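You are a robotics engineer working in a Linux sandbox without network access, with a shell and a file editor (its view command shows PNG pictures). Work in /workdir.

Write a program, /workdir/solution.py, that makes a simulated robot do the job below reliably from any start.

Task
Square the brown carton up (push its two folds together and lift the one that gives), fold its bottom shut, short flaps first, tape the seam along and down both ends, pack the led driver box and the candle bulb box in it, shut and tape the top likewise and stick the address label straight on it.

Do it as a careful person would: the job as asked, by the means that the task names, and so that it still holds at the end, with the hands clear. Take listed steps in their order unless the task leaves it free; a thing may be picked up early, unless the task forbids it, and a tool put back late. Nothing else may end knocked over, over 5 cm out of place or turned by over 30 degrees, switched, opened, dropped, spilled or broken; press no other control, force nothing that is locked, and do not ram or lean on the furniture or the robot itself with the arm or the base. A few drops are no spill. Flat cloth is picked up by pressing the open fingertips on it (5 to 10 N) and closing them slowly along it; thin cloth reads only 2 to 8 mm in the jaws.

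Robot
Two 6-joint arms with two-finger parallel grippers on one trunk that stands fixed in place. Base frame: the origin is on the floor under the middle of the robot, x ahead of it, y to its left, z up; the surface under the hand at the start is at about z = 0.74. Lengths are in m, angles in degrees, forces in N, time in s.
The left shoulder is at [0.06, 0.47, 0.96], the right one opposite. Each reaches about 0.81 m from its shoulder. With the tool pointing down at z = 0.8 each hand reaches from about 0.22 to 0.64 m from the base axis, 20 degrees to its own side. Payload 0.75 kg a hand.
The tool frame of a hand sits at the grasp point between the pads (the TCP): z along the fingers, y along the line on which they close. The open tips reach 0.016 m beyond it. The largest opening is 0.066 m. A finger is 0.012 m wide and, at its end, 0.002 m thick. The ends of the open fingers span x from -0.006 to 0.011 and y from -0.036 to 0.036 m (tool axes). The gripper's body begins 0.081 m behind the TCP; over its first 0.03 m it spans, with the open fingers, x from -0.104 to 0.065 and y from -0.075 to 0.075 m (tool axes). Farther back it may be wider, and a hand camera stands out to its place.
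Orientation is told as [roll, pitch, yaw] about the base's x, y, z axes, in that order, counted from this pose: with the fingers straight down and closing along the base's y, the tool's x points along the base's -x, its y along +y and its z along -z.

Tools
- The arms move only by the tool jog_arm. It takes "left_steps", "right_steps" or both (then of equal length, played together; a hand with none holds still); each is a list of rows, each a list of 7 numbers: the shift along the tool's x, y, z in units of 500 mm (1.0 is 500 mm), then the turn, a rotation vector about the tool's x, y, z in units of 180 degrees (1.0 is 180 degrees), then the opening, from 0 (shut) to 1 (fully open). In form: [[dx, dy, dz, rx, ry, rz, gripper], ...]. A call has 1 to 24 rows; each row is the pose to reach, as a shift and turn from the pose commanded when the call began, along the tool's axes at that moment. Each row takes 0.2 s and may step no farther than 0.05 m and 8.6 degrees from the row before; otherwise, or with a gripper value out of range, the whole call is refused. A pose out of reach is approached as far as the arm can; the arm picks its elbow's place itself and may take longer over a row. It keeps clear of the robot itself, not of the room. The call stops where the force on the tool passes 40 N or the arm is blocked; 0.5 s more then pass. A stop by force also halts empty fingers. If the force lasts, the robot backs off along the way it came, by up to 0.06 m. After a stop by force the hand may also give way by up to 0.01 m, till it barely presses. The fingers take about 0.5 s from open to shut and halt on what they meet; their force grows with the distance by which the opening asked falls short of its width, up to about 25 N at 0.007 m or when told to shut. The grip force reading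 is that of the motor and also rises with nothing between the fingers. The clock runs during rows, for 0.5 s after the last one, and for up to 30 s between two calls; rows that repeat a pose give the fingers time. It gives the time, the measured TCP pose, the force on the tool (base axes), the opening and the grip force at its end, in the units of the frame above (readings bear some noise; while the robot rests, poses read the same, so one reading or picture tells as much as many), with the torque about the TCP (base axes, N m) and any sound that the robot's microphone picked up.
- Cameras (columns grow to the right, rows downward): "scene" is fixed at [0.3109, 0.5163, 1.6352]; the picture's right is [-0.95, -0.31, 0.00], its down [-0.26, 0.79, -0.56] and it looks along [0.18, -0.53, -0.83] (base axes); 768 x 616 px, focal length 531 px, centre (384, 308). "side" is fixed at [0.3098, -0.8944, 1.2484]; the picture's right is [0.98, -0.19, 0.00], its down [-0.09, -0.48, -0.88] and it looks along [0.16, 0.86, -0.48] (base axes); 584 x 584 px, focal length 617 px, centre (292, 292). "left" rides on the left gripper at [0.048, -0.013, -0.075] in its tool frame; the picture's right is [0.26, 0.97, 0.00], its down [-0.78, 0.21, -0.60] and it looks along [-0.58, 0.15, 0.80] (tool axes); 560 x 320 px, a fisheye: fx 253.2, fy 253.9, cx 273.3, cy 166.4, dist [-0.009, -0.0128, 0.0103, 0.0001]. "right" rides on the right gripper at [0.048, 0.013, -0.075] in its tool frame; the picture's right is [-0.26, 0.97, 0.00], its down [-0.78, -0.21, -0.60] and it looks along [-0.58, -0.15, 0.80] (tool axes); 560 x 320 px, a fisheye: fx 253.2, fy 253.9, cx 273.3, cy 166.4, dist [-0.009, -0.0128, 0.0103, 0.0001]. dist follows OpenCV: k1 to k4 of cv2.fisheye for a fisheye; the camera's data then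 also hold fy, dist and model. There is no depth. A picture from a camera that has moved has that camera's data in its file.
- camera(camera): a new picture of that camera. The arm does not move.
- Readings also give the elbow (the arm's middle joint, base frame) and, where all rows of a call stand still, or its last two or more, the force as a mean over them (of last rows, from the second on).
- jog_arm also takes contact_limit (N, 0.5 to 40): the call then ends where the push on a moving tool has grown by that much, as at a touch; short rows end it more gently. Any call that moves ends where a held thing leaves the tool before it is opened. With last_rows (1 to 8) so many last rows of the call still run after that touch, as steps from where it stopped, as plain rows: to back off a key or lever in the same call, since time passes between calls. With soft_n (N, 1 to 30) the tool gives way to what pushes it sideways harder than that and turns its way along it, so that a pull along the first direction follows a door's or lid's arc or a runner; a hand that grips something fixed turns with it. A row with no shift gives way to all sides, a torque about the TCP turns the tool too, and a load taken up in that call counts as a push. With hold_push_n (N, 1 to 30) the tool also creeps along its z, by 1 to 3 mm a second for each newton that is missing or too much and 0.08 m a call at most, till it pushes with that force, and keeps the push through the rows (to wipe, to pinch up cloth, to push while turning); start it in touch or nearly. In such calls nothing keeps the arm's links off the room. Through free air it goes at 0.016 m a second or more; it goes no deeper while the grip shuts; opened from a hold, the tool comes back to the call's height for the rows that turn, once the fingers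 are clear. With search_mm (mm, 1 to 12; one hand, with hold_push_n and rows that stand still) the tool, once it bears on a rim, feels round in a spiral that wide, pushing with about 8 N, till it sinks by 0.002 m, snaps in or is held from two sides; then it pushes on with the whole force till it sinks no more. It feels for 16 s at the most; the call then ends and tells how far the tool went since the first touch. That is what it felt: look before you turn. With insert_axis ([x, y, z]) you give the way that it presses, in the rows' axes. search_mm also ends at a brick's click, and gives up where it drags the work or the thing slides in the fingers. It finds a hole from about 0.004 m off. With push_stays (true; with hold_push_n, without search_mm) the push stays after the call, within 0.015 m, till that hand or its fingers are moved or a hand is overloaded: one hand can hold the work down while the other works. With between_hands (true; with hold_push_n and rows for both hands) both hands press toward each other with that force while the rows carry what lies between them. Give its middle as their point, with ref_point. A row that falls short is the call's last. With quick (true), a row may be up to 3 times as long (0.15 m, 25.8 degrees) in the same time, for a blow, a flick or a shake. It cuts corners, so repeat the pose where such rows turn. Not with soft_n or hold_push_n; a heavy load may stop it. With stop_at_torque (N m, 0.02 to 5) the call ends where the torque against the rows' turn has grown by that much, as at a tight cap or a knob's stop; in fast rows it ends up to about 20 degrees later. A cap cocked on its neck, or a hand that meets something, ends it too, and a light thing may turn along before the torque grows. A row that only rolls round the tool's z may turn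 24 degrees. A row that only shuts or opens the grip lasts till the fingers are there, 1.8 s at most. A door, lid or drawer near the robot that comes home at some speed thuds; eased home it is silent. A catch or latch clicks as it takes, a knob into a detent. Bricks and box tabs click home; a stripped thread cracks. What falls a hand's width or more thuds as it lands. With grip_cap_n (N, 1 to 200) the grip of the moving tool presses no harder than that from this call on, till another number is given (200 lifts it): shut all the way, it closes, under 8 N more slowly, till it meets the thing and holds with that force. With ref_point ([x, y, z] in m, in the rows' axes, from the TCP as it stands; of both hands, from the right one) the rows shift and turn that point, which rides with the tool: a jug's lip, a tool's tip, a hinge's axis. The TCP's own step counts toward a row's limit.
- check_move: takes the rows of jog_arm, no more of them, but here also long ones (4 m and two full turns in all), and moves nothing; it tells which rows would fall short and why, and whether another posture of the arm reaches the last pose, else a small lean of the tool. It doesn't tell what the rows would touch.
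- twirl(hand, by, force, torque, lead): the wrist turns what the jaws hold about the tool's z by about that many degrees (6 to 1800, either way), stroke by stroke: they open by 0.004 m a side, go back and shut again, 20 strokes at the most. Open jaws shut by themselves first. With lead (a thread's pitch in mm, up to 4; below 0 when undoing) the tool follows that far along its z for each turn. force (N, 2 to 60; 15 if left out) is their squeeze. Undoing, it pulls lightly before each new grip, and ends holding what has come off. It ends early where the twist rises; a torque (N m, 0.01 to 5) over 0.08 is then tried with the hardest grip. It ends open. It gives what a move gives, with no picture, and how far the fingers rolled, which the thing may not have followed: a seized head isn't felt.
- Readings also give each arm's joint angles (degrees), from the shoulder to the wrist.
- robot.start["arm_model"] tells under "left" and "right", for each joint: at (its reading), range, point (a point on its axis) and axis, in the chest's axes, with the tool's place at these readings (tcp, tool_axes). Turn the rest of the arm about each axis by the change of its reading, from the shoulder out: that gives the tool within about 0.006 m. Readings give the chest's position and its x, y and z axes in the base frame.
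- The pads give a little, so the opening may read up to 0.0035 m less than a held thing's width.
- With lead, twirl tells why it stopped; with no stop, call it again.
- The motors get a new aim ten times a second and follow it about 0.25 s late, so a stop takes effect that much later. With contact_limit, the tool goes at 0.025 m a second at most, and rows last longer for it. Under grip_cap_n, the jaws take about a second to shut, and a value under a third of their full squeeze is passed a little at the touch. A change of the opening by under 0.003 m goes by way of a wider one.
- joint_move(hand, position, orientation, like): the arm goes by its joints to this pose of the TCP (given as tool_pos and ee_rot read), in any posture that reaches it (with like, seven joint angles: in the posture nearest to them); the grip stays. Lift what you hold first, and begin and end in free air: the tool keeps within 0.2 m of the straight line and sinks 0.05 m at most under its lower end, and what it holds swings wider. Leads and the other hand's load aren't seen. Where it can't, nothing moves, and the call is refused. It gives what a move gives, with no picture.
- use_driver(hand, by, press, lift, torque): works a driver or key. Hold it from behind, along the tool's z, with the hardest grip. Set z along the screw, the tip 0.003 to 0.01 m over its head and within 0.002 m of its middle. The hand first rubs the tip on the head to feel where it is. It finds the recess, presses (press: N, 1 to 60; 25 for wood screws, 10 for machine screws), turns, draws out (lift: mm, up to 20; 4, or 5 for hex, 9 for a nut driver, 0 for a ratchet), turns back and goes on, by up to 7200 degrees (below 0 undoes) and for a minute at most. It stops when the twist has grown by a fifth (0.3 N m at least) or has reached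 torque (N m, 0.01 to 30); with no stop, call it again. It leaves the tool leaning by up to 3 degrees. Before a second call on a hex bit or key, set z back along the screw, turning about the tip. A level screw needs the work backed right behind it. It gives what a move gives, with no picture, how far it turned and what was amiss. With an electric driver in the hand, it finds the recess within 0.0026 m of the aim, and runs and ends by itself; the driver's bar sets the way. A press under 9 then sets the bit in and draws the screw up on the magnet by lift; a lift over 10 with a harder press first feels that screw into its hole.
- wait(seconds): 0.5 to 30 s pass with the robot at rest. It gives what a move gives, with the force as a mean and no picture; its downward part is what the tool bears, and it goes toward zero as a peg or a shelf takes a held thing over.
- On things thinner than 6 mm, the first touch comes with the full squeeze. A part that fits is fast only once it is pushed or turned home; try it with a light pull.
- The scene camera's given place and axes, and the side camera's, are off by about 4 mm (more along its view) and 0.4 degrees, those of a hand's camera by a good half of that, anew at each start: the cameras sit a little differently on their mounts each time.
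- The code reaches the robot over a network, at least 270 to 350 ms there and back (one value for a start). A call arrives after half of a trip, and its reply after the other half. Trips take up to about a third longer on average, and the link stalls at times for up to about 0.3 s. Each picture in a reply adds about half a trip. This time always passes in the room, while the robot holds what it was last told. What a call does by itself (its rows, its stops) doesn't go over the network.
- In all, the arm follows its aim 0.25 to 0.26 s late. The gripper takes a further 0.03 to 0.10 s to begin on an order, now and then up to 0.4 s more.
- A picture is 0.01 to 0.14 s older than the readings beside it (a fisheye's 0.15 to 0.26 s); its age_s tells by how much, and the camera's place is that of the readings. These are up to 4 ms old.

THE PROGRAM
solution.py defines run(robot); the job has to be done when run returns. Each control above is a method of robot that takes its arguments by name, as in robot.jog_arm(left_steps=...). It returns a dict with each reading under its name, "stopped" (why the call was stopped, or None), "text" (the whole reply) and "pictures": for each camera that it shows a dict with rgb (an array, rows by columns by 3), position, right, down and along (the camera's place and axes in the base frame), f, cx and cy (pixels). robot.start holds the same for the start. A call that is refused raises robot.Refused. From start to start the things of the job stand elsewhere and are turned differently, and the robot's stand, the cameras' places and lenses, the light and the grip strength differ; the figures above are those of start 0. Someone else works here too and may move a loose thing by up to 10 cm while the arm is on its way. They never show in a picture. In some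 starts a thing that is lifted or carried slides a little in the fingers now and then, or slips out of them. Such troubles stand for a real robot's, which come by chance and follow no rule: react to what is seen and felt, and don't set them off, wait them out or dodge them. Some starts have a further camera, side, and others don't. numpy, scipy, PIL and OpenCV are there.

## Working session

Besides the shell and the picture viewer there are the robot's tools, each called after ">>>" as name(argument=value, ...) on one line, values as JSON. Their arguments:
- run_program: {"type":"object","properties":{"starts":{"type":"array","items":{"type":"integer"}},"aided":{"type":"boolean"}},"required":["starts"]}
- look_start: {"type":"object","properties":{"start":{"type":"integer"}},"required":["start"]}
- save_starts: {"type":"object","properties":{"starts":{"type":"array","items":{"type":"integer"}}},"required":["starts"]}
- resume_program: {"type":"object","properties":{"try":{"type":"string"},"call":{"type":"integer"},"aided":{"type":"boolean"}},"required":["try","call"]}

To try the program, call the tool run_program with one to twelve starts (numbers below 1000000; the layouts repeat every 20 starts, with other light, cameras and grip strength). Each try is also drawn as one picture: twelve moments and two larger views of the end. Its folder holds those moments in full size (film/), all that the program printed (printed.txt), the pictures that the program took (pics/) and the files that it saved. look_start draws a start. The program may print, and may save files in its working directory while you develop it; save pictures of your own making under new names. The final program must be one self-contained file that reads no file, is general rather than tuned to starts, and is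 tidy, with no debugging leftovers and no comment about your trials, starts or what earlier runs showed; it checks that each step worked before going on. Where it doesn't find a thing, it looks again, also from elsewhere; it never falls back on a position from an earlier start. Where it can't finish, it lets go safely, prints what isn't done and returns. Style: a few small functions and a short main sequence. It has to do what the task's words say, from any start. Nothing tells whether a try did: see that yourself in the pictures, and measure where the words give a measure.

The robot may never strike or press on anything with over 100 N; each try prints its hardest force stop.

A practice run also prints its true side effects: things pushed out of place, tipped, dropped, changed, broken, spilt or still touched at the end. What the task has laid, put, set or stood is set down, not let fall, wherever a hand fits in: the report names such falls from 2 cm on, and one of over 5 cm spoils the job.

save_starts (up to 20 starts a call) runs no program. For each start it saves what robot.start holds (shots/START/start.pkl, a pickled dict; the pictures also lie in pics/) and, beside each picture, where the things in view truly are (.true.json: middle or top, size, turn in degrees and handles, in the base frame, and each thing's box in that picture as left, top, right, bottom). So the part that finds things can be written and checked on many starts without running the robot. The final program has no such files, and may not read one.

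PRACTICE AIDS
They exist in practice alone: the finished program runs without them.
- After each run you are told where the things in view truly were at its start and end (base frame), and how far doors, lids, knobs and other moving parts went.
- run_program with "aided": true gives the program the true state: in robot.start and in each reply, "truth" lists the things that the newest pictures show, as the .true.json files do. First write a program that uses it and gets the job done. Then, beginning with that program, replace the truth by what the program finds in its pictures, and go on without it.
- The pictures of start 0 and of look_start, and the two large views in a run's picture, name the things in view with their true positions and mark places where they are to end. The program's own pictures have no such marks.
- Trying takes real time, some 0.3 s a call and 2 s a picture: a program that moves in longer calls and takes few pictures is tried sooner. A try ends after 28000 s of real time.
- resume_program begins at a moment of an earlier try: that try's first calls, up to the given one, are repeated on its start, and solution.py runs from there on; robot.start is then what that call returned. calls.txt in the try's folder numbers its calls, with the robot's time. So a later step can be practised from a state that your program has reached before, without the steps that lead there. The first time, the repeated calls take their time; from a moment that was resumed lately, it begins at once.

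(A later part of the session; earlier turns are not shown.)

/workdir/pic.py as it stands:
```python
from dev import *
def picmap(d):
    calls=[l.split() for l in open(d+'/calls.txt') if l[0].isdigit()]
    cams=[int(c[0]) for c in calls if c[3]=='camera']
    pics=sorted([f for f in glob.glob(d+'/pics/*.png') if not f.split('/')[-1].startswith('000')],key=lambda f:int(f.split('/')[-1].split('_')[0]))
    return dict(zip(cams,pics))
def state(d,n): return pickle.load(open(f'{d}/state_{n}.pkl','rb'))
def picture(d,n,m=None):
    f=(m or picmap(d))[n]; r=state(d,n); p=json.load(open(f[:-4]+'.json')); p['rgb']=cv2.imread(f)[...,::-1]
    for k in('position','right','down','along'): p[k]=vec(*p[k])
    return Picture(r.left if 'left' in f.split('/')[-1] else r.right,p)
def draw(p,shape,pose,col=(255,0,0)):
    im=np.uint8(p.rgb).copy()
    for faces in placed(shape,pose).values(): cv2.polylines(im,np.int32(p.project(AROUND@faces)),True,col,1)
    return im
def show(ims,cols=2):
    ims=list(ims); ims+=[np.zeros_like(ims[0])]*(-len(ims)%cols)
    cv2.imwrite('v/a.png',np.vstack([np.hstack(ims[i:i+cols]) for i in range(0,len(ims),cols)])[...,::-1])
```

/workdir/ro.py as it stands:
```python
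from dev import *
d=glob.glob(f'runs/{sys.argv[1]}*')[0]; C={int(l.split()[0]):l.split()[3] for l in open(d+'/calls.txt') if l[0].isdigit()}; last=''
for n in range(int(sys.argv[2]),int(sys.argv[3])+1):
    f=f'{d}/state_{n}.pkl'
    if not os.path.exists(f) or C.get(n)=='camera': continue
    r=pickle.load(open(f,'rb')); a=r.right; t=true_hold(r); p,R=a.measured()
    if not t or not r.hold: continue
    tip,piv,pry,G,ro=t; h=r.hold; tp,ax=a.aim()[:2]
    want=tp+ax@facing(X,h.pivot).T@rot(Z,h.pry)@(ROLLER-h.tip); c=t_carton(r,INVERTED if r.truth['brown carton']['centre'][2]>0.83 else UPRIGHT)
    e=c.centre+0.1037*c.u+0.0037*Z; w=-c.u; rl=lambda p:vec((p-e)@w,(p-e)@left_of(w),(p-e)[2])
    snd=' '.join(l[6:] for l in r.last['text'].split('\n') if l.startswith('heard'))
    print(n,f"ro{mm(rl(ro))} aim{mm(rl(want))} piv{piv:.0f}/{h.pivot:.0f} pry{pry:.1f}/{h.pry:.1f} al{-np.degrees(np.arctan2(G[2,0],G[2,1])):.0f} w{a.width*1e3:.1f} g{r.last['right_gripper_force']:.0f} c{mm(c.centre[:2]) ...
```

```bash
cd /workdir && cat src/d_tape.py src/b3_look.py src/f_label.py
```

```text
# ---------------------------------------------------------------- taping

# In the gun's own axes (x from the handle to the head, z along the roll's axle), from its middle.
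ROLLER, GUN_GRASP = vec(0.141, -0.050, 0), vec(-0.045, -0.017, -0.021)
ROLLER_RADIUS = 0.0125

# The gun in the jaws: where the fingertips are on it, their angle to its handle, and how far
# the roller's push pries it round between them.
Hold = namedtuple("Hold", "tip pivot pry")


def in_hand(arm, pose):
    """The gun's origin and axes from the fingertips' x and z on it in mm, the pivot, the pry and its twist."""
    tip, axes = arm.measured()
    gun = axes @ rot(Z, pose[4]) @ facing(X, pose[2]).T @ rot(Z, pose[3])
    return tip - gun @ vec(pose[0] / 1000, GUN_GRASP[1], 0.029 + pose[1] / 1000), gun


def check_hold(rig):
    """Brings the hold on the gun up to date from a picture, and sees that the gun has not slid in the jaws."""
    arm, hold = rig.right, rig.hold
    expect(0.015 < arm.width < 0.035, "the tape gun is not in the jaws")
    shape = GUN._replace(parts=lambda *angles: GUN.parts(), angles=(0, 0), spread=(4, 3), place=partial(in_hand, arm))
    pictures = [photograph(rig, arm)]
    starts = [vec(1000 * hold.tip[0], 1000 * hold.tip[2] + up, hold.pivot + more, 0, 0)
              for up, more in ((0, -9), (0, 0), (0, 9), (18, 0), (18, -15))]
    pose, fit = max((refine(pictures, shape, start, (24, 16, 10, 6, 4)) for start in starts), key=lambda found: found[1])
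    if fit > 0.45:
        rig.hold = hold = hold._replace(tip=vec(pose[0] / 1000, GUN_GRASP[1], pose[1] / 1000), pivot=pose[2])
    axes = facing(X, hold.pivot)
    arm.contact, arm.load = axes.T @ (ROLLER - hold.tip), (axes.T @ (0.02 * X - hold.tip), 3.0)
    expect(hold.tip[2] < -0.003 and abs(hold.pivot - 39) < 13, "the tape gun has slid in the jaws")
    return fit


def gun_aim(rig, roller, way, slope, force=NONE):
    """The hand for the roller at a point, with the handle rising at that slope along the tape's way."""
    tip, pivot, pry = rig.hold
    x, y = -way * cos(slope) - Z * sin(slope), -way * sin(slope) + Z * cos(slope)
    for skew in range(16):
        gun = rot(y, skew) @ np.c_[x, y, np.cross(x, y)]
        aim = Aim(roller + gun @ (tip - ROLLER), gun @ rot(Z, -pry) @ facing(X, pivot), 0, force)
        if rig.right.stretch(aim.tip, aim.axes) < REACH:
            break
    return aim


def feel_pry(rig, point, normal):
    """Reckons the pry from where the hand is, given that the roller bears on a face."""
    tip, axes = rig.right.measured()
    gap = lambda pry: (tip + axes @ facing(X, rig.hold.pivot).T @ rot(Z, pry) @ (ROLLER - rig.hold.tip) - point) @ normal
    options = np.clip(rig.hold.pry + np.arange(-3, 3.1, 0.5), -8, 10)
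    rig.hold = rig.hold._replace(pry=min(options, key=lambda pry: abs(gap(pry) - ROLLER_RADIUS)))


def roll(rig, edge, way, pry, *strokes, step=0.007, **options):
    """Takes the roller through strokes: how far along and above an edge it is, the slope, and its push and lift."""
    rig.hold = rig.hold if pry is None else rig.hold._replace(pry=pry)
    rig.go(rig.right, *[gun_aim(rig, edge + along * way + up * Z, way, slope, push * way + lift * Z)
                        for along, up, slope, push, lift in strokes], step=step, **options)


def gun_grasp(arm, gun, spot=GUN_GRASP):
    """The open hand round the gun's handle, flatter if it is far and turned if the wrist would be at its stop."""
    tip = gun.centre + rot(Z, yaw_of(gun.u)) @ spot
    pitch = np.interp(arm.stretch(tip, facing(gun.u, 62)), (0.545, 0.575), (62, 53))
    for yaw in (0, 3, -3, 6, -6, 9, -9, 12, -12):
        aim = Aim(tip, facing(rot(Z, yaw) @ gun.u, pitch), 0.8)
        if all(abs(arm.postures(*pose[:2])[0][5]) < HIGH[5] - 4 for pose in (aim, *over_gun(arm, aim))):
            break
    return aim


def over_gun(arm, grasp):
    """The way from where the gun is gripped up and back toward the shoulder."""
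    back = unit(at_height(arm.shoulder - grasp.tip, 0))
    return [grasp._replace(tip=grasp.tip + out * back + up * Z) for out, up in ((0, 0.09), (0.02, 0.16), (0.1, 0.28))]


def grip_gun(rig):
    """Grips the tape gun by its handle."""
    arm, gun = rig.right, find_gun(rig)
    grasp = gun_grasp(arm, gun)
    rig.approach(arm, *over_gun(arm, grasp)[1::-1], then=[grasp], hold=1)
    gun = confirm(rig, arm, GUN, gun)
    grasp = gun_grasp(arm, gun)
    rig.go(arm, grasp._replace(tip=grasp.tip - 0.045 * grasp.axes[:, 2]), grasp, step=0.012, hold=1)
    rig.go(arm, Aim(grip=0), hold=5, grip_cap_n=15)
    expect(0.015 < arm.width < 0.03, "the tape gun is not in the jaws")
    rig.home, rig.put_back = rig.home or gun, return_gun


def lift_gun(rig):
    """Lifts the gun in a light grip, so that its head sinks till its handle lies well between the fingers.

    The outstretched arm cannot bear it, so a far gun is first drawn nearer with its head on the table.
    """
    arm, grasp = rig.right, rig.right.aim()
    out = at_height(grasp.tip - arm.shoulder, 0)
    near = grasp._replace(tip=grasp.tip - max(norm(out) - 0.575, 0) * unit(out))
    rig.hold, arm.load = Hold(GUN_GRASP + 0.006 * Z, 38, 0), (vec(0.035, 0, 0.055), 3.0)
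    rig.go(arm, raised(grasp, 0.018), raised(near, 0.035), *over_gun(arm, near), step=0.014, hold=2)
    rig.go(arm, Aim(grip=0), hold=2, grip_cap_n=200)
    expect(check_hold(rig) > 0.45, "the tape gun does not lie well in the jaws")


def return_gun(rig):
    """Lays the tape gun where it was."""
    arm = rig.right
    grasp = gun_grasp(arm, rig.home, rig.hold.tip - (0.002, 0, 0.003))._replace(grip=0)
    rig.approach(arm, *over_gun(arm, grasp)[::-1], step=0.02)
    arm.contact, arm.load = NONE, (NONE, 0.0)
    rig.go(arm, raised(grasp, 0.004), step=0.008, hold=1)
    rig.go(arm, Aim(grip=0.8), hold=2)
    rig.home = rig.put_back = None
    rig.shift(arm, 0.01 * Z - 0.06 * grasp.axes[:, 2], step=0.015)
    rig.shift(arm, 0.12 * Z)


def hold_seam(rig, carton):
    """Shuts both long flaps, and keeps them shut with the left fingers astride the seam, toward its near end."""
    u, left = carton.u, left_of(carton.u)
    shut = on_long(carton._replace(centre=carton.centre + 0.04 * u - 0.025 * left), 1, 90, press=1.4)
    spot = Aim(carton.centre - 0.053 * u + 0.008 * Z, facing(rot(Z, -14) @ u, 55), 1)
    over = spot._replace(tip=spot.tip + 0.007 * left)
    rig.approach_both((raised(over, 0.09), raised(shut, 0.09)), (raised(over, 0.06), raised(shut, 0.045)))
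    rig.go(rig.right, shut, step=0.008, hold=1)
    rig.go(rig.left, raised(over, 0.03), spot._replace(grip=0.85, force=-16 * Z), step=0.008, hold=1)
    rig.shift(rig.right, 0.1 * Z - 0.03 * left)
    expect(rig.left.measured()[0][2] < spot.tip[2] + 0.006, "the long flaps do not shut")


def hold_beside_seam(rig, carton):
    """Moves the left hand out of the gun's way, to press on the left flap alone."""
    inward = -left_of(carton.u)
    spot = Aim(carton.centre - 0.05 * inward + 0.008 * Z, lean(inward, 52, left_of(inward)), 0.7)
    aside = spot._replace(tip=spot.tip - 0.06 * inward + 0.03 * Z)
    rig.shift(rig.left, 0.014 * Z)
    rig.go(rig.left, Aim(rig.left.aim().tip - 0.1 * inward), aside, raised(spot, 0.015), raised(spot, 0.004))
    rig.go(rig.left, spot._replace(force=-16 * Z), hold=1)


def roll_up_far_wall(rig, edge, way, push):
    """Sticks the tape's end on the far wall and rolls it up to the edge; tells whether tape ran."""
    rig.hold = rig.hold._replace(pry=0)
    rig.approach(rig.right, *[gun_aim(rig, edge - 0.025 * way + up * Z, way, 68) for up in (0.07, 0.03)],
                 then=[gun_aim(rig, edge + 0.2 * way, way, 45)], step=0.015)
    check_hold(rig)
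    roll(rig, edge, way, 0, (-0.025, 0, 74, 0, 0), (-0.022, -0.041, 76, 0, 0), step=0.012)
    roll(rig, edge, way, 2, (-ROLLER_RADIUS, -0.041, 76, push, 0), hold=1)
    rig.heard = ""
    for up in (-0.042, -0.026, -0.006):
        feel_pry(rig, edge, -way)
        roll(rig, edge, way, None, (-ROLLER_RADIUS, up, 76, push, 1))
    roll(rig, edge, way, 0.5 * rig.hold.pry, (-0.014, 0.008, 74, 1.5, 0))
    return "rip" in rig.heard


def roll_along(rig, edge, way, *spots):
    """Rolls the tape along the top, to so far from the far edge."""
    rig.heard = ""
    for along in spots:
        roll(rig, edge, way, None, (along, ROLLER_RADIUS, np.interp(along, (0, 0.2), (58, 44)), 1.5, -6), step=0.01)
        feel_pry(rig, edge, Z)
    expect("rip" in rig.heard and "snap" not in rig.heard, "the tape has torn off on the top")


def roll_down_near_wall(rig, edge, way):
    """Takes the roller round the near edge, and rolls the tape down the wall."""
    give = np.clip(rig.hold.pry, 2, 6)
    roll(rig, edge, way, 0.5 * give, (-0.014, 0.014, 42, 0.5, -2))
    roll(rig, edge, way, 0, (-0.008, 0.022, 38, 0, 0), (0.02, 0.016, 32, 0, 0))
    roll(rig, edge, way, -0.35 * give, (0.025, 0, 27, 0, 0), (0.022, -0.018, 26, 0, 0))
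    roll(rig, edge, way, -0.7 * give, (ROLLER_RADIUS, -0.018, 26, -5, 0), hold=1)
    rig.heard = ""
    for up in (-0.011, -0.027, -0.044):
        feel_pry(rig, edge, way)
        roll(rig, edge, way, None, (ROLLER_RADIUS, up, 26, -5.5, 0))
    expect("rip" in rig.heard and "snap" not in rig.heard, "the tape does not run down the near wall")


def cut_tape(rig, edge, way):
    """Tips the blade against the near wall till the tape snaps, and takes the gun away."""
    for slope in range(40, 65, 4):
        feel_pry(rig, edge, way)
        roll(rig, edge, way, None, (ROLLER_RADIUS, -0.042, slope, -3.5, 0), turn=3, hold=1)
        if "snap" in rig.heard:
            break
    roll(rig, edge, way, None, (0.03, -0.035, 52, 0, 0), (0.03, 0.04, 54, 0, 0), step=0.015)


def lay_tape(rig, carton):
    """Runs the gun up the far wall, along the seam and down the near wall."""
    way = -carton.u
    far, near = [carton.centre + s * 0.1037 * way + 0.0037 * Z for s in (-1, 1)]
    expect(any(roll_up_far_wall(rig, far, way, push) for push in (5, 6.5, 8)), "the tape does not stick")
    roll(rig, far, way, 0, (-0.014, 0.022, 70, 0, 0), (0, 0.028, 64, 0, 0), (0.01, 0.022, 60, 0, 0))
    roll(rig, far, way, 1.5, (0.01, 0.014, 58, 0, -3))
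    roll_along(rig, far, way, 0.014, 0.05)
    hold_beside_seam(rig, carton)
    check_hold(rig)
    roll_along(rig, far, way, 0.1, 0.15, 0.183)
    roll_down_near_wall(rig, near, way)
    cut_tape(rig, near, way)


def lift_clear(rig):
    """Takes what the right hand carries up and off to the right, if it is near the carton."""
    arm = rig.right
    tip, axes = arm.aim()[:2]
    lowest = tip + axes @ arm.contact
    if norm(at_height(lowest, TABLE) - rig.places[FLAT.name]) < 0.2:
        rig.shift(arm, max(INVERTED + 0.08 - lowest[2], 0) * Z, step=0.015)
        rig.shift(arm, vec(-0.03, -0.08, 0))


def tape_seam(rig, height):
    """Tapes the upper seam, from down the far wall to down the near one."""
    carton = find_carton(rig, height, HALF_SHUT)
    hold_seam(rig, carton)
    grip_gun(rig)
    lift_gun(rig)
    lay_tape(rig, carton)
    lift_clear(rig)
    rig.shift(rig.left, 0.02 * Z, step=0.008)
    rig.shift(rig.left, 0.05 * Z + 0.12 * left_of(carton.u))
    return_gun(rig)


def tint(pictures, points, across):
    """By how much the colour is deeper at each point than beside it, in the picture that shows it best."""
    def depth(picture, offsets):
        return np.median([sample(picture.hsv[1], picture.project(points + offset * across)) for offset in offsets], 0)
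    return np.max([(depth(picture, (-0.012, -0.006, 0.006, 0.012)) - depth(picture, (-0.05, -0.042, 0.042, 0.05)))
                   * sample(picture.free, picture.project(points)) for picture in pictures], 0)


def check_tape(rig, height):
    """Sees that tape runs all along the seam and down both ends."""
    expect(rig.home is None, "the tape gun is not back in its place")
    centre, u, _, pictures = find_carton(rig, height, SHUT)
    rig.swing({rig.left: [viewpoint(rig.left, centre - 0.06 * u, 35, 42, 0.46, 0)],
               rig.right: [viewpoint(rig.right, centre + 0.09 * u, 115, 38, 0.44, 0)]})
    ends = [photograph(rig, arm) for arm in rig.arms]
    seam = centre + 0.004 * Z + np.linspace(-0.09, 0.09, 10)[:, None] * u
    legs = [centre + s * 0.104 * u - np.linspace(0.012, 0.036, 4)[:, None] * Z for s in (-1, 1)]
    tints = [tint(pictures + ends, seam, left_of(u)), *[tint([end], leg, left_of(u)) for end, leg in zip(ends, legs)]]
    expect(np.concatenate(tints).min() > 0.05, "some of the tape is missing")


# ---------------------------------------------------------------- looking

# A view is the line of sight's yaw (inward) and pitch, the wrist's distance and the hand's roll.
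CALIBRATION_VIEWS = (45, 48, 0.48, -70), (105, 48, 0.45, 70), (80, 68, 0.46, 130), (20, 65, 0.5, -20)
OTHER_VIEWS = (0, 0, 0, 0), (-8, -6, 0.02, 0), (-25, -12, 0.04, 0), (10, 6, 0.08, 40), (-15, -4, 0.1, -40), (0, 0, 0.02, 0)


def viewpoint(arm, target, yaw, pitch, distance, roll):
    """The aim at which the hand's camera looks at the target, the wrist that far off or as near as it gets."""
    wanted = target - distance * (heading(-arm.side * yaw) * cos(pitch) - Z * sin(pitch)) - arm.shoulder
    wrist = arm.shoulder + unit(wanted) * np.clip(norm(wanted), 0.27, 0.56)
    sight = unit(target - wrist)
    axes = rot(sight, arm.side * roll) @ frame(sight, -left_of(sight)) @ rot(Y, 8)
    posture = arm.postures(wrist + HAND * axes[:, 2], axes)[0]
    return Aim(*arm.forward(np.clip(posture, LOW + 20, HIGH - 20)), 1)


def rest(rig, *arms):
    """Takes hands out of the way."""
    rig.swing({arm: [Aim(vec(0.3, 0.45 * arm.side, 1.04), facing(-arm.side * Y, 80), 1)] for arm in arms})


def photograph(rig, arm):
    return Picture(arm, rig.call("camera", camera=arm.name)["pictures"][arm.name])


def look(rig, arms, target, view):
    rig.swing({arm: [viewpoint(arm, target, *view)] for arm in arms})
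    return [photograph(rig, arm) for arm in arms]


def spot_of(pose, height=TABLE):
    return vec(*pose[:2] / 1000, height)


def locate(rig, shape, arms, height, view, enough=0.72, variants=()):
    """Looks for a thing where it was last, then from elsewhere; gives its pose, the pictures and its shape."""
    for change in OTHER_VIEWS:
        target = at_height(rig.places[shape.name], height)
        pictures = look(rig, arms, target, np.add(view, change))
        pose, fit = recognise(pictures, shape)
        fits = [(pose, fit + 0.03 * bool(variants), shape)]
        for other in variants:
            start = climb(pictures, other, vec(*pose[:3], *other.angles), (6, 3, 1.5))[1]
            fits.append((*refine(pictures, other, start), other))
        pose, fit, seen = max(fits, key=lambda entry: entry[1])
        if fit > enough:
            rig.places[shape.name] = spot_of(pose)
            if norm(spot_of(pose, height) - target) < 0.11:
                return pose, pictures, seen
    raise Trouble(f"the {shape.name} is not to be seen as it should be")


def confirm(rig, arm, shape, thing):
    """The thing as the hand sees it from close by, just before taking it."""
    pose, fit = refine([photograph(rig, arm)], shape, vec(*1000 * thing.centre[:2], yaw_of(thing.u)), (16, 12, 8, 5, 4))
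    expect(fit > 0.4, f"the {shape.name} has moved")
    return Thing(spot_of(pose, thing.centre[2]), heading(pose[2]))


def slots_first(pictures, pose):
    """The flat carton's pose, turned so that the slots between its flaps lie where its model has them."""
    def contrast(yaw):
        lines = np.moveaxis(np.mgrid[-0.036:-0.022:0.001, -0.11:0.11:0.005, :1], 0, 3)[:, :, 0]
        points = spot_of(pose, TABLE + 0.012) + lines @ rot(Z, yaw).T
        pixels = [(picture, picture.project(points)) for picture in pictures]
        return sum(np.std(sample(picture.hsv[2], at), 0) @ np.min(sample(picture.evidence("card"), at) > 0, 0)
                   for picture, at in pixels)
    return vec(*pose[:2], max(pose[2], pose[2] + 180, key=contrast))


def find_flat(rig, arms):
    pose, pictures, _ = locate(rig, FLAT, arms, TABLE, (62, 54, 0.54, 0), 0.65)
    pose = refine(pictures, FLAT, slots_first(pictures, pose))[0]
    return Thing(spot_of(pose), heading(pose[2]))


def calibrate(rig):
    """Learns more of the errors of both arms from pictures of the flat carton, and returns these pictures."""
    pictures, before = [], [arm.errors for arm in rig.arms]
    for arm in rig.arms:
        pictures += [look(rig, [arm], rig.places[FLAT.name], view)[0] for view in CALIBRATION_VIEWS]
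        rest(rig, arm)
    pose = adjust(pictures, FLAT, recognise(pictures[3:4], FLAT)[0], (24, 20, 16, 12, 8, 6), rig.belief)[0]
    pose, fit, belief = adjust(pictures, FLAT, slots_first(pictures, pose), (6, 4, 3, 3), rig.belief)
    for arm, errors in zip(rig.arms, before):
        arm.errors = arm.errors if fit > 0.8 else errors
        arm.planned = arm.planned + (arm.errors - errors)[:6]
    expect(fit > 0.8, "the pictures of the flat carton do not agree")
    rig.belief, rig.places[FLAT.name] = belief, spot_of(pose)
    return pictures


def survey(rig):
    """Calibrates the arms, and finds the table's front edge and the things on the table."""
    rest(rig, *rig.arms)
    pictures = look(rig, [rig.left], vec(0.45, 0.15, TABLE), (50, 60, 0.58, 0))
    rig.places[FLAT.name] = spot_of(recognise(pictures, FLAT)[0])
    pictures = calibrate(rig)
    pixels = [(picture, picture.project(GRID + TABLE * Z)) for picture in pictures]
    bare = sum(sample(picture.evidence("table"), at) > 0.9 for picture, at in pixels)
    rig.edge = GRID[np.argmax(np.mean(bare > 1, 1) > 0.2), 0, 0] - 0.005
    pictures = [look(rig, [rig.right], vec(x, y, TABLE), (yaw, 58, 0.52, 0))[0]
                for x, y, yaw in ((0.4, -0.05, 60), (0.55, -0.15, 40), (0.4, -0.3, 60), (0.65, -0.45, 30))]
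    for shape in (*BOXES, GUN, LABEL):
        rig.places[shape.name] = spot_of(recognise(pictures, shape)[0])


def find_tube(rig):
    """The lying carton and the angle at which its walls stand; u points to the right."""
    pose = locate(rig, TUBE, rig.arms, TABLE + 0.05, (68, 50, 0.56, 0))[0]
    return Tube(spot_of(pose), heading(pose[2]), pose[3])


def find_carton(rig, height, flaps):
    """The standing carton, its upper flaps likely to be as given; u points ahead or to the right."""
    variants = [carton_shape(height, *other) for other in FLAPS if other != flaps]
    pose, pictures, shape = locate(rig, carton_shape(height, *flaps), rig.arms, height - 0.03, (75, 50, 0.56, 0),
                                   0.76, variants)
    return Carton(spot_of(pose, height), heading(wrap(pose[2] + 35, 180) - 35), shape.angles[2:4], pictures)


def check_flaps(rig, height, *flaps):
    expect(find_carton(rig, height, flaps[0]).flaps in flaps, "the flaps do not stand as they should")


def find_thing(rig, shape, height, view, enough=0.7):
    pose = locate(rig, shape, [rig.right], TABLE + height, view, enough)[0]
    return Thing(spot_of(pose, TABLE + height), heading(pose[2]))


def find_box(rig, shape):
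    return find_thing(rig, shape, 0.02, (60, 55, 0.43, 0))


def find_gun(rig):
    return find_thing(rig, GUN, 0.029, (0, 62, 0.43, 180))


def find_label(rig):
    return find_thing(rig, LABEL, 0.075, (50, 55, 0.42, 0), 0.5)


# ---------------------------------------------------------------- labelling

def pinch(toward, pitch):
    """Hand axes with one finger above the other, pitched below a level direction, the camera on the left."""
    return lean(toward, 90 - pitch, Z)


def take_label(rig):
    """Peels the label off the feeder by the end that stands out; returns its angle to the fingers."""
    arm, label = rig.right, find_label(rig)
    along = left_of(label.u)
    toward = heading(np.clip(yaw_of(along), -14, 40))
    grasp = Aim(label.centre - 0.044 * along - 0.003 * Z, pinch(toward, 24), 0.45)
    back = grasp._replace(tip=grasp.tip - 0.035 * toward)
    rig.approach(arm, raised(back, 0.1), back)
    rig.go(arm, grasp, step=0.01, hold=1)
    rig.go(arm, Aim(grip=0), hold=3)
    expect(arm.width < 0.0055, "the jaws caught the feeder")
    peel = ((0, 0.013, 30), (0.004, 0.028, 35), (0.01, 0.048, 35), (0.008, 0.073, 30), (-0.03, 0.13, 20))
    rig.go(arm, *[Aim(grasp.tip + on * along + up * Z, pinch(toward, pitch)) for on, up, pitch in peel], step=0.008)
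    return yaw_of(along) - yaw_of(toward)


def dab(carton, along, grip, force=0.0, up=0.0):
    """The left fingertips on the carton's top, so far along the seam and astride it."""
    return Aim(carton.centre + along * carton.u + (0.005 + up) * Z, lean(-carton.u, 12, left_of(carton.u)), grip, -force * Z)


def lay_label(rig, carton, angle):
    """Lays the label on the carton from its far end, and presses it down."""
    u, top = carton.u, carton.centre + 0.0037 * Z
    toward = rot(Z, -angle) @ u
    swing = lambda slope: Aim(top + 0.057 * u + 0.101 * (Z * sin(slope) - u * cos(slope)),
                              pinch(toward, np.interp(slope, [4, 35], [24, 20])), 0)
    rig.approach(rig.right, raised(swing(35), 0.07), raised(swing(35), 0.02), then=[swing(4)])
    rig.go(rig.right, *map(swing, (35, 25, 15, 8, 4)), step=0.005, hold=1)
    rig.approach(rig.left, dab(carton, 0.015, 0.6, up=0.08), dab(carton, 0.015, 0.6, up=0.01))
    rig.go(rig.left, dab(carton, 0.015, 0.6, 8), hold=1)
    rig.go(rig.right, Aim(rig.right.aim().tip + 0.003 * Z, grip=0.1), hold=2)
    rig.shift(rig.right, -0.04 * toward + 0.002 * Z, step=0.006)
    rig.shift(rig.right, -0.04 * toward + 0.08 * Z - 0.08 * left_of(u))
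    for along, grip in product((0.045, 0.015, -0.015, -0.045), (0.85, 0.3)):
        rig.go(rig.left, Aim(rig.left.aim().tip + 0.012 * Z, force=NONE), dab(carton, along, grip, up=0.012), hold=1)
        rig.go(rig.left, dab(carton, along, grip, 8), hold=1)
    rig.shift(rig.left, 0.1 * Z)


def turn_for_label(rig):
    move_carton(rig, find_carton(rig, UPRIGHT, SHUT), vec(taping_place(rig)[0][0], 0.12, TABLE), heading(22))


def stick_label(rig):
    """Takes the label from the feeder to the carton's top."""
    carton = find_carton(rig, UPRIGHT, SHUT)
    lay_label(rig, carton, take_label(rig))


def check_label(rig):
    """Sees that the label lies straight on the carton's top."""
    centre, u, _, pictures = find_carton(rig, UPRIGHT, SHUT)
    start = climb(pictures, STUCK_LABEL, vec(*1000 * centre[:2], yaw_of(u)), (6, 3, 1.5))[1]
    pose, fit = refine(pictures, STUCK_LABEL, start)
    expect(fit > 0.4 and norm(spot_of(pose, UPRIGHT) - centre) < 0.035, "the label is not on the carton")
    expect(abs(pose[2] - yaw_of(u)) < 7, "the label is askew")
```

```bash
cd /workdir && grep -n -A3 -E '^\[(34[7-9]|35[0-6])\]' runs/089_start41/log.txt | cut -c1-400 | head -70; cat runs/089_start41/printed.txt | cut -c1-250 | head -60
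```

```text
(no output)
```

```bash
cd /workdir && wc runs/089_start41/log.txt runs/089_start41/printed.txt; grep -n -E '34[7-9]\]|35[0-6]\]' runs/089_start41/log.txt | cut -c1-300 | head -30; cat dev.py | head -90; python3 -c "
from pic import *
for n in range(347,357):
    try:
        s=state('runs/089_start41',n); print(n, s.keys() if n==347 else '', s.get('text','')[:400].replace('\n',' | '))
    except Exception as e: print(n,e)
"
```

```text
 136 1807 8501 runs/089_start41/log.txt
   0    0    0 runs/089_start41/printed.txt
 136 1807 8501 total
"""development harness: logging, state pickles, truth stubs"""
import sys,os,glob,pickle,traceback,json,time
import numpy as np
np.set_printoptions(precision=4,suppress=True,linewidth=170)
def load(parts=None):
    import types
    m=types.ModuleType('prog'); sys.modules['prog']=m
    for f in sorted(glob.glob('/workdir/src/*.py')): exec(compile(open(f).read(),os.path.basename(f),'exec'),m.__dict__)
    return m
P=load(); from prog import *
OFFS={10:{'left':vec(0.1,0.2,-0.8,-1.0,2.0,-3.4),'right':vec(0.6,0.5,-0.3,-2.4,0.2,-0.5)},
      11:{'left':vec(1.6,0.1,-0.2,-3.4,-0.7,2.6),'right':vec(-0.9,0.2,-0.3,2.2,1.1,0.4)}}
mm=lambda v:'['+' '.join('%d'%round(x*1000) for x in v)+']'
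def note(rig,r):
    rig.tr={t['name']:t for t in r.get('truth',[])}; rig.truth.update(rig.tr); rig.last={k:v for k,v in r.items() if k not in('pictures','truth')} if 'left_ee_rot' in r else rig.last
def save(rig):
    r=rig.robot; rig.robot=None; pickle.dump(rig,open(f'state_{rig.n}.pkl','wb')); rig.robot=r
_call=Rig.call
def call(rig,name,**k):
    if rig.n>rig.saved: pass
    r=_call(rig,name,**k); rig.n+=1; note(rig,r)
    if r.get('stopped'): print('  STOPPED',rig.n,name,r['stopped'][:130])
    if name=='joint_move': print('  anchor',rig.n,k['hand'])
    for l in r['text'].split('\n'):
        if not l.startswith(('time','left_','right_','chest','taken','stops so far','stopped in','left joints allow','right joints allow')): print('  >>',rig.n,l[:170])
    return r
Rig.call=call
def saving(f):
    def g(rig,*a,**k):
        try: return f(rig,*a,**k)
        finally:
            save(rig)
            if VERBOSE[0] and f.__name__=='play': report(rig,([s.name for s in traceback.extract_stack() if s.filename[1]=='_' and s.name not in('move','go','both','shift','approach','approach_both','attempt')]or[''])[-1][:11])
    return g
VERBOSE=[0]
Rig.play=saving(Rig.play); Rig.anchor=saving(Rig.anchor)
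def true_hold(rig):
    g=rig.tr.get('blue tape gun')
    if not g: return
    p,R=rig.right.measured(); c=R.T@(vec(*g['centre'])-p); d=c-R.T@(vec(*g['handles'][0])-p)
    piv=np.degrees(np.arctan2(d[0],d[2])); pry=np.degrees(np.arcsin(-d[1]/norm(d)))-10.8
    G=(rot(Z,-pry)@facing(X,piv)).T
    return -G.T@c,piv,pry,R@G,p+R@(c+G@ROLLER)
def rel(rig,p):
    if not hasattr(rig,'ref'): return p
    e,w=rig.ref; return vec((p-e)@w,(p-e)@left_of(w),(p-e)[2])
def report(rig,tag=''):
    s=f'[{rig.n}] {tag}'
    for a in rig.arms[rig.right.load[1]>0:]:
        p,R=a.measured(); t=f" {a.name[0].upper()}{mm(p)} e{mm(p-a.aim().tip)}"+(' w%.1f'%(a.width*1e3) if a.grip==0 and a.width>0.001 else '')
        if t!=rig.shown.get(a.name): s+=t
        rig.shown[a.name]=t
    T=rig.tr; c=T.get('brown carton')
    t=(f" c{mm(c['centre'])} y{c.get('yaw',999):.0f} t{c.get('tilt')}" if c else '')+' '+' '.join(''.join(w[0] for w in k.split()[2:4])+'%.0f'%v['now'] for k,v in sorted(T.items()) if 'now' in v and 'carton' in k and abs(v['now'])>2 and 'back wall' not in k and 'right wall' not in k)
    if t!=rig.shown.get('c'): s+=t
    rig.shown['c']=t
    if rig.right.load[1] and true_hold(rig):
        tip,piv,pry,G,ro=true_hold(rig)
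        s+=f" piv{piv:.0f} pry{pry:.1f} al{-np.degrees(np.arctan2(G[2,0],G[2,1])):.0f} roller{mm(rel(rig,ro))} tip{mm(tip)}"
    print(s)
def held_report(rig,tag=''):
    if HELD[0] and tag.startswith(HELD[0]) and tag[0]!='h' and 'rgb' in (p:=rig.call('camera',camera='right')['pictures']['right']) and true_hold(rig):
        pickle.dump(dict(pic=p,hold=true_hold(rig),reading=rig.right.reading,width=rig.right.width),open(f'held_{rig.n}.pkl','wb'))
    if VERBOSE[0] or HELD[0] and tag.startswith(HELD[0]): report(rig,tag)
HELD=[0]
_ch=P.check_hold
def check_hold(rig):
    try: return _ch(rig)
    finally: report(rig,'hold %s %.0f'%(mm(rig.hold.tip),rig.hold.pivot))
P.check_hold=check_hold
_fc=P.find_carton
def find_carton(rig,*a):
    c=_fc(rig,*a)
    if c.flaps!=a[1]: print('    flaps',c.flaps,'not',a[1])
    return c
P.find_carton=find_carton
_ex=P.expect
def expect(ok,msg):
    f=sys._getframe(1); L=f.f_locals; n=f.f_code.co_name
    if n=='check_tape' and 'tints' in L: print('    tints',*[mm(t/10) for t in L['tints']])
    if n=='check_packed': print('    share %.2f'%L['share'])
    if n=='check_clamp': print('    gap %.0f'%(1000*(L['gap']-L['width'])))
    if n=='check_label' and 'askew' not in msg: print('    label fit %.2f'%L['fit'],mm(spot_of(L['pose'],UPRIGHT)-L['centre']),'%.1f'%(L['pose'][2]-yaw_of(L['u'])))
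    _ex(ok,msg)
P.expect=expect
def start(robot,state=None,offs=None,edge=0.25):
    sys.stdout=open('log.txt','w',buffering=1)
    if state: rig=pickle.load(open(state,'rb')); rig.robot=robot
    else:
        rig=Rig(robot); rig.n=0; rig.saved=0; rig.truth={}; rig.shown={}; 
347 'Rig' object has no attribute 'keys'
348 'Rig' object has no attribute 'get'
349 'Rig' object has no attribute 'get'
350 'Rig' object has no attribute 'get'
351 'Rig' object has no attribute 'get'
352 'Rig' object has no attribute 'get'
353 'Rig' object has no attribute 'get'
354 'Rig' object has no attribute 'get'
355 'Rig' object has no attribute 'get'
356 'Rig' object has no attribute 'get'
```

```bash
cd /workdir && grep -n -E '3[45][0-9]' runs/089_start41/log.txt | cut -c1-300 | head -30;  python3 -c "
from pic import *
for n in range(347,357):
    try:
        s=state('runs/089_start41',n); print(n, s.last.get('stopped'), s.last['right_grip_width'], s.last['right_gripper_force'], s.last['right_ft_force'], s.last['right_tool_pos'], {k:(v['centre'],v.get('tilt')) for k,v in s.truth.items() if 'led' in k})
    except Exception as e: print(n,e)
"
```

```text
30:[129] == 4 look at it closely  t=340
42:[218] see carton fit 0.94 true [350, -30, -22, -3, 103, 103, 0, -1] err [-2, -1, 0] ang [-2, 100, 99, -1, 2]
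44:[221] see carton fit 0.97 true [350, -30, -22, -3, 103, 103, 0, -1] err [-1, 0, 0] ang [-2, 98, 100, -2, 4]
45:[230] see carton fit 0.97 true [353, -33, -23, -3, 103, 103, 46, 46] err [-2, -1, 0] ang [-2, 95, 95, 46, 41]
47:[233] see carton fit 0.96 true [353, -33, -23, -3, 103, 103, 46, 46] err [-2, -1, 0] ang [-2, 95, 95, 44, 41]
65:[299] see carton fit 0.97 true [353, -35, -23, -2, 103, 103, 91, 91] err [-1, -1, 0] ang [-2, 90, 90, 90, 90]
68:[309] see carton fit 0.97 true [353, -35, -23, -2, 103, 103, 91, 91] err [-2, -1, 0] ang [-1, 90, 90, 90, 90]
76:[341] see led dr fit 0.91 true [321, -385, -91] err [-3, 0, 1]
77:[345] confirm fit 1.00 true [321, -385, -91] err [-2, -1, 1]
78:  STOPPED 348 jog_arm stopped in row 8 (right hand): the held thing left the tool; the commanded pose is now the measured one
80:  anchor 350 right
81:  STOPPED 352 jog_arm stopped in row 4 (right hand): the force on the tool passed its limit at 50 N (the readings are from after the stop); the commande
106:[474] see carton fit 0.98 true [351, -27, -22, -2, 94, 88, 53, 48] err [-2, -1, 0] ang [2, 95, 95, 47, 52]
125:[539] see carton fit 0.98 true [352, -29, -22, -3, 94, 90, 90, 90] err [-2, -2, 1] ang [4, 90, 90, 90, 90]
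128:[549] see carton fit 0.99 true [352, -29, -22, -3, 94, 90, 90, 90] err [-2, -1, 1] ang [3, 90, 90, 90, 90]
131:[560] see carton fit 0.93 true [351, 120, 20, -3, 94, 90, 90, 90] err [-4, 0, 2] ang [1, 90, 90, 90, 90]
132:[563] see carton fit 0.98 true [351, 120, 20, -3, 94, 90, 90, 90] err [-3, 0, 1] ang [1, 90, 90, 90, 90]
134:[603] see carton fit 0.98 true [351, 120, 20, -3, 94, 90, 90, 90] err [-2, -1, 1] ang [1, 90, 90, 90, 90]
347 None 0.0495 9.8 [1.9, 1.1, 4.5] [0.3201, -0.3857, 0.7739] {'led driver box': ([0.319, -0.385, 0.76], 0)}
348 stopped in row 8 (right hand): the held thing left the tool; the commanded pose is now the measured one 0.0297 0.1 [1.4, 0.3, 3.2] [0.3224, -0.3847, 0.9444] {'led driver box': ([0.327, -0.386, 0.76], 0)}
349 None 0.0073 0.0 [0.9, -0.1, 2.6] [0.3204, -0.3848, 0.8853] {'led driver box': ([0.327, -0.386, 0.76], 0)}
350 None 0.0 0.0 [0.1, 0.5, 0.1] [0.3194, -0.385, 0.885] {'led driver box': ([0.327, -0.386, 0.76], 0)}
351 None 0.0 0.1 [2.4, 0.8, 2.8] [0.3215, -0.3861, 0.7985] {'led driver box': ([0.327, -0.386, 0.76], 0)}
352 stopped in row 4 (right hand): the force on the tool passed its limit at 50 N (the readings are from after the stop); the commanded pose is now the measured one 0.0 0.1 [-1.8, 1.1, 6.3] [0.3221, -0.3867, 0.7955] {'led driver box': ([0.327, -0.386, 0.76], 0)}
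353 None 0.0 0.1 [1.5, 1.4, -3.7] [0.322, -0.3868, 0.7959] {'led driver box': ([0.327, -0.386, 0.76], 0)}
354 None 0.0 0.0 [2.1, -0.3, -2.7] [0.3218, -0.3869, 0.796] {'led driver box': ([0.327, -0.386, 0.76], 0)}
355 None 0.0 0.0 [2.0, 1.3, -2.0] [0.3217, -0.3869, 0.796] {'led driver box': ([0.327, -0.386, 0.76], 0)}
356 None 0.053 0.0 [-1.0, 0.3, -6.2] [0.3224, -0.3868, 0.7978] {'led driver box': ([0.327, -0.386, 0.76], 0)}
```

```bash
cd /workdir && sed -n 70,125p runs/089_start47/log.txt | cut -c1-220; echo ------; sed -n 100,150p runs/089_start32/log.txt | cut -c1-220
```

```text
[321] == 9 turn the carton over  t=851
[326] see carton fit 0.87 true [351, -37, -22, -3, 103, 103, 91, 91] err [-2, -1, 1] ang [-2, 90, 90, 80, 90]
    flaps (95, 48) not (90, 90)
    gap 2
[339] see carton fit 0.99 true [368, 5, -26, -3, 0, 0, 1, 0] err [-2, -1, 1] ang [2, 1, 2, 1, 1]
[339] == 10 spread the top flaps  t=903
[342] see carton fit 0.96 true [368, 5, -26, -3, 0, 0, 1, 0] err [-1, 0, 1] ang [1, 1, 2, 0, 6]
[353] see carton fit 0.92 true [366, 4, -25, -3, 0, 0, -34, -34] err [-1, -1, 1] ang [1, 0, 3, -30, -31]
[353] == 11 pack the led driver box  t=944
[356] see carton fit 0.92 true [366, 4, -25, -3, 0, 0, -34, -34] err [-1, 0, 1] ang [2, 1, 3, -31, -31]
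[358] see led dr fit 0.99 true [321, -383, -91] err [-1, 4, 1]
[362] confirm fit 1.00 true [321, -383, -91] err [0, 0, 1]
[375] see carton fit 0.86 true [361, -9, -25, -3, 0, 0, -34, -34] err [-1, -2, 1] ang [2, 1, 3, -27, -32]
    share 0.21
[378] == 12 pack the candle bulb box  t=1012
[381] see carton fit 0.91 true [361, -9, -25, -3, 0, 0, -34, -34] err [-1, 0, 1] ang [2, 1, 2, -31, -31]
[383] see candle fit 0.93 true [416, -387, 90] err [-1, 5, 0]
[387] confirm fit 1.00 true [416, -387, 90] err [0, 2, 0]
pack the candle bulb box: the candle bulb box is not in the jaws
[399] see carton fit 0.92 true [361, -9, -25, -3, 0, 0, -34, -34] err [-1, 0, 1] ang [1, 1, 3, -30, -31]
    share 0.00
pack the candle bulb box: the candle bulb box is not in the carton
[411] see carton fit 0.91 true [361, -9, -25, -3, 0, 0, -34, -34] err [-1, 0, 1] ang [2, 1, 2, -31, -30]
[413] see candle fit 0.93 true [495, -331, 94] err [-1, 5, 1]
[417] confirm fit 1.00 true [495, -331, 94] err [1, 2, 1]
[430] see carton fit 0.92 true [363, -6, -24, -3, 0, 0, -34, -34] err [-1, 0, 1] ang [2, 1, 3, -28, -31]
    share 0.15
[433] == 13 fold the top flaps  t=1151
[436] see carton fit 0.91 true [363, -6, -24, -3, 0, 0, -34, -34] err [-1, -1, 1] ang [1, 0, 3, -29, -31]
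[445] see carton fit 0.91 true [362, -7, -23, -3, 0, 0, -3, -1] err [-1, 0, 1] ang [2, 1, 2, 0, 1]
[467] see carton fit 0.92 true [363, -19, -23, -3, 94, 89, 53, 48] err [-2, -1, 0] ang [2, 95, 95, 48, 51]
[467] == 14 turn the carton for taping  t=1234
[469] see addres fit 0.80 true [614, -154, -95] err [-3, 4, 0]
[472] see carton fit 0.90 true [363, -19, -23, -3, 94, 89, 53, 48] err [-2, -1, 0] ang [2, 95, 95, 47, 51]
    gap 2
[480] == 15 tape the top  t=1268
[485] see carton fit 0.92 true [351, -27, -23, -3, 94, 89, 53, 48] err [-1, -1, 0] ang [2, 95, 95, 47, 52]
[494] see tape g fit 0.93 true [772, -425, -26] err [-2, 4, 1]
[498] confirm fit 0.90 true [772, -425, -26] err [0, 5, 1]
[504] hold [-44 -17 -21] 40 R[530 -432 1023] e[-3 0 -5] w21.7 c[327 -97 792] y157 t90 bb90 bt90 fb90 ft90 lb90 lt90 rb90 rt94 piv40 pry-0.7 al95 roller[682 -545 1000] tip[-45 -14 -20]
[507] hold [-46 -17 -21] 41 R[436 -40 1061] e[-4 2 0] w21.7 piv40 pry-0.1 al68 roller[465 -76 877] tip[-46 -19 -21]
  >> 509 heard: rip
  >> 511 heard: rip
  >> 512 heard: rip
  >> 513 heard: rip
  >> 516 heard: rip
  >> 517 heard: rip
[522] hold [-46 -17 -19] 42 R[328 1 1027] e[-3 -1 -4] w21.9 c[327 -97 792] y157 t90 bb90 bt90 ft90 lb90 lt90 lw87 rb90 rt94 piv40 pry2.1 al55 roller[397 -48 857] tip[-45 -18 -20]
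  >> 523 heard: rip
  >> 524 heard: rip
  >> 525 heard: rip
  >> 529 heard: rip
  >> 531 heard: rip
  >> 533 heard: rip
  >> 536 heard: snap
[552] see carton fit 0.85 true [352, -30, -23, -3, 94, 90, 90, 90] err [-2, -1, 1] ang [3, 90, 90, 90, 90]
------
[442] == 12 pack the candle bulb box  t=1154
[445] see carton fit 0.95 true [383, -27, -33, -3, 0, 0, -34, -34] err [-2, 1, -1] ang [2, 4, 0, -32, -31]
[447] see candle fit 1.00 true [443, -388, -88] err [0, 6, 0]
[451] confirm fit 1.00 true [443, -388, -88] err [1, 3, 0]
[464] see carton fit 0.96 true [385, -22, -33, -3, 0, 0, -33, -34] err [-2, 1, -1] ang [2, 4, 0, -32, -31]
    share 0.18
[467] == 13 fold the top flaps  t=1222
[470] see carton fit 0.98 true [385, -22, -33, -3, 0, 0, -33, -34] err [-2, 1, -1] ang [2, 4, 0, -32, -31]
[479] see carton fit 0.90 true [385, -21, -34, -3, 0, 0, -4, -1] err [-2, 1, -1] ang [3, 5, 0, -1, 2]
[501] see carton fit 0.98 true [385, -27, -34, -3, 94, 89, 53, 48] err [-3, 0, -1] ang [3, 95, 95, 52, 54]
[501] == 14 turn the carton for taping  t=1306
[503] see addres fit 0.79 true [663, -159, -88] err [0, 5, 0]
[506] see carton fit 0.96 true [385, -27, -34, -3, 94, 89, 53, 48] err [-3, 0, -1] ang [3, 95, 95, 49, 54]
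    gap 4
[514] == 15 tape the top  t=1342
[519] see carton fit 0.91 true [390, -47, -26, -3, 94, 89, 53, 48] err [-3, -1, 0] ang [4, 95, 95, 57, 54]
[528] see tape g fit 0.93 true [741, -377, -1] err [0, 4, 0]
[531] confirm fit 0.82 true [741, -377, -1] err [1, 4, 0]
[537] hold [-44 -17 -16] 41 R[530 -409 1024] e[-1 1 -4] w21.8 c[363 -115 792] y154 t90 bb90 bt90 fb90 ft90 lb90 lt90 rb90 rt94 piv41 pry-0.5 al91 roller[706 -448 975] tip[-41 -15 -19]
[540] hold [-46 -17 -16] 43 R[475 -73 1063] e[-1 0 2] w21.8 piv42 pry-0.1 al68 roller[498 -112 878] tip[-46 -17 -22]
  >> 542 heard: rip
  >> 543 heard: rip
  >> 545 heard: rip
  >> 548 heard: rip
  >> 550 heard: rip
[555] hold [-45 -17 -18] 41 R[366 -21 1028] e[-4 0 -4] w21.8 c[363 -115 792] y154 t90 bb90 bt90 ft90 lb90 lt90 lw87 rb90 rt94 piv42 pry2.7 al54 roller[432 -74 856] tip[-46 -17 -20]
  >> 556 heard: rip
  >> 557 heard: rip
  >> 558 heard: rip
  >> 562 heard: rip
tape the top: the tape does not run down the near wall
  >> 566 heard: snap
[585] see carton fit 0.93 true [392, -50, -25, -3, 94, 90, 90, 90] err [-3, 0, -1] ang [4, 90, 90, 90, 90]
    tints [31 33 33 34 35 34 33 33 32 38] [39 14 1 1] [23 22 21 21]
tape the top: some of the tape is missing
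[601] see carton fit 0.91 true [392, -50, -25, -3, 94, 90, 90, 90] err [-3, 0, -1] ang [4, 95, 95, 70, 75]
[610] see tape g fit 0.94 true [736, -383, -2] err [2, 5, 0]
[613] confirm fit 0.80 true [736, -383, -2] err [1, 4, 0]
[619] hold [-45 -17 -15] 40 R[530 -411 1023] e[-2 2 -5] w21.8 c[366 -114 792] y154 t90 bb90 bt90 fb90 ft90 lb90 lt90 rb90 rt94 piv40 pry-0.9 al91 roller[703 -454 970] tip[-41 -15 -18]
[622] hold [-46 -17 -14] 42 R[474 -74 1061] e[-2 2 0] w21.8 c[366 -115 792] y154 t90 bb90 bt90 fb90 ft90 lb90 lt90 rb90 rt94 piv40 pry0.3 al68 roller[501 -109 876] tip[-46 -17 -19]
  >> 624 heard: rip
  >> 626 heard: rip
  >> 627 heard: rip
  >> 630 heard: rip
  >> 631 heard: rip
  >> 632 heard: rip
[637] hold [-49 -17 -14] 42 R[365 -23 1028] e[-5 1 -3] w22.2 c[366 -115 792] y154 t90 bb90 bt90 ft90 lb90 lt90 lw87 rb90 rt94 piv40 pry3.5 al53 roller[437 -73 857] tip[-47 -17 -18]
  >> 638 heard: rip
  >> 639 heard: rip
  >> 640 heard: rip
  >> 644 heard: rip
```

```bash
cd /workdir && python3 ro.py 089_start32 556 567; python3 ro.py 089_start32 638 652; cat an40.py | head -30
```

```text
556 ro[109 6 10] aim[104 1 12] piv42/41 pry3.0/4.5 al52 w21.8 g28 c[391 -49]-26 L[90 90] rip
557 ro[158 7 10] aim[154 0 12] piv42/41 pry3.4/4.0 al48 w22.2 g29 c[391 -49]-26 L[90 90] rip
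558 ro[191 3 9] aim[187 0 12] piv41/41 pry3.7/4.5 al45 w22.2 g29 c[391 -49]-26 L[90 90] rip
559 ro[202 6 9] aim[197 0 14] piv42/41 pry1.7/2.2 al43 w21.8 g29 c[391 -49]-26 L[90 90]
560 ro[234 5 13] aim[231 -1 16] piv42/41 pry-0.0/0.0 al33 w21.8 g28 c[391 -49]-26 L[90 90]
561 ro[232 6 -18] aim[233 -1 -18] piv42/41 pry0.0/-1.6 al25 w21.8 g28 c[391 -49]-26 L[90 90]
562 ro[221 9 -21] aim[224 -1 -18] piv42/41 pry-2.2/-3.1 al25 w21.8 g29 c[391 -49]-26 L[90 90] rip
563 ro[222 10 -18] aim[224 -1 -11] piv42/41 pry-4.6/-4.2 al27 w22.6 g29 c[391 -49]-26 L[90 90]
564 ro[222 21 -26] aim[224 -1 -27] piv46/41 pry-5.5/-6.2 al25 w22.6 g29 c[392 -49]-26 L[90 90]
565 ro[222 31 -38] aim[224 -1 -44] piv49/41 pry-6.4/-8.0 al25 w23.0 g29 c[392 -49]-26 L[90 90]
566 ro[227 27 118] aim[224 -1 122] piv49/41 pry-7.1/-8.0 al25 w23.4 g29 c[392 -49]-26 L[90 90] snap
567 ro[224 111 120] aim[217 84 122] piv49/41 pry-7.1/-8.0 al25 w23.4 g29 c[392 -49]-26 L[90 90]
638 ro[112 2 9] aim[105 3 13] piv41/42 pry4.2/4.5 al51 w22.2 g28 c[394 -49]-26 L[90 90] rip
639 ro[167 1 9] aim[155 2 13] piv41/42 pry3.4/6.5 al50 w22.2 g29 c[394 -49]-26 L[90 90] rip
640 ro[198 0 9] aim[188 2 12] piv41/42 pry3.8/6.0 al47 w22.2 g29 c[394 -49]-26 L[90 90] rip
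641 ro[217 3 1] aim[198 2 14] piv41/42 pry-0.2/3.0 al47 w21.8 g29 c[394 -49]-26 L[90 90]
642 ro[237 1 13] aim[232 2 16] piv41/42 pry-0.0/0.0 al33 w21.8 g29 c[394 -49]-26 L[90 90]
643 ro[233 2 -14] aim[234 1 -18] piv41/42 pry0.2/-2.1 al24 w21.8 g29 c[394 -49]-26 L[90 90]
644 ro[221 6 -19] aim[225 2 -18] piv41/42 pry-3.1/-4.2 al25 w22.2 g29 c[394 -49]-26 L[90 90] rip
645 ro[221 4 -14] aim[225 2 -11] piv41/42 pry-5.6/-6.2 al26 w22.6 g28 c[394 -49]-26 L[90 90]
646 ro[220 4 -18] aim[225 2 -27] piv40/42 pry-5.0/-8.0 al23 w22.6 g29 c[394 -49]-26 L[90 90]
647 ro[222 5 -37] aim[225 2 -44] piv41/42 pry-5.6/-8.0 al24 w22.6 g29 c[395 -49]-26 L[90 90] rip
648 ro[221 4 -41] aim[225 2 -42] piv41/42 pry-5.7/-8.0 al38 w22.6 g29 c[395 -49]-26 L[90 90] rip
649 ro[221 2 -40] aim[225 2 -42] piv40/42 pry-6.0/-8.0 al42 w22.6 g29 c[395 -49]-26 L[90 90]
650 ro[221 1 -41] aim[225 2 -42] piv40/42 pry-6.1/-8.0 al46 w22.6 g29 c[395 -49]-26 L[90 90]
651 ro[220 1 -40] aim[225 2 -42] piv40/42 pry-5.4/-8.0 al49 w22.6 g30 c[395 -49]-26 L[90 90] snap
652 ro[238 -1 39] aim[243 1 40] piv40/42 pry-5.6/-8.0 al52 w23.0 g29 c[395 -49]-26 L[90 90]
from dev import *
import re
def track(d,a,b):
    C={int(l.split()[0]):l.split()[3] for l in open(d+'/calls.txt') if l[0].isdigit()}; out=[]
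    for n in range(a,b+1):
        f=f'{d}/state_{n}.pkl'
        if not os.path.exists(f) or C.get(n)=='camera': continue
        r=pickle.load(open(f,'rb')); A=r.right; t=true_hold(r)
        if not t or not r.hold: continue
        tip,piv,pry,G,ro=t; h=r.hold; tp,ax=A.aim()[:2]
        want=tp+ax@facing(X,h.pivot).T@rot(Z,h.pry)@(ROLLER-h.tip); c=t_carton(r,INVERTED if r.truth['brown carton']['centre'][2]>0.83 else UPRIGHT)
        e=c.centre+0.1037*c.u+0.0037*Z; w=-c.u; rl=lambda p:vec((p-e)@w,(p-e)@left_of(w),(p-e)[2])
        snd=' '.join(l[6:] for l in r.last['text'].split('\n') if l.startswith('heard'))
        out.append((n,rl(ro),rl(want),pry,h.pry,snd,r.last['right_gripper_force']))
    return out
if __name__=='__main__':
  for d in sorted(glob.glob(f'runs/{sys.argv[1]}_start*')):
    L=open(d+'/log.txt').read().split('\n')
    for i,l in enumerate(L):
        m=re.match(r'\[(\d+)\] hold .*al(\d+)',l)
        if m and int(m[2])<62:
            n=int(m[1]); T=track(d,n+3,n+10)
            print(d[-2:],n,'g%.0f'%T[0][6],' '.join('%d,%d(%.0f/%.0f)'%(*(1000*t[1][::2]),t[3],t[4]) for t in T))
```

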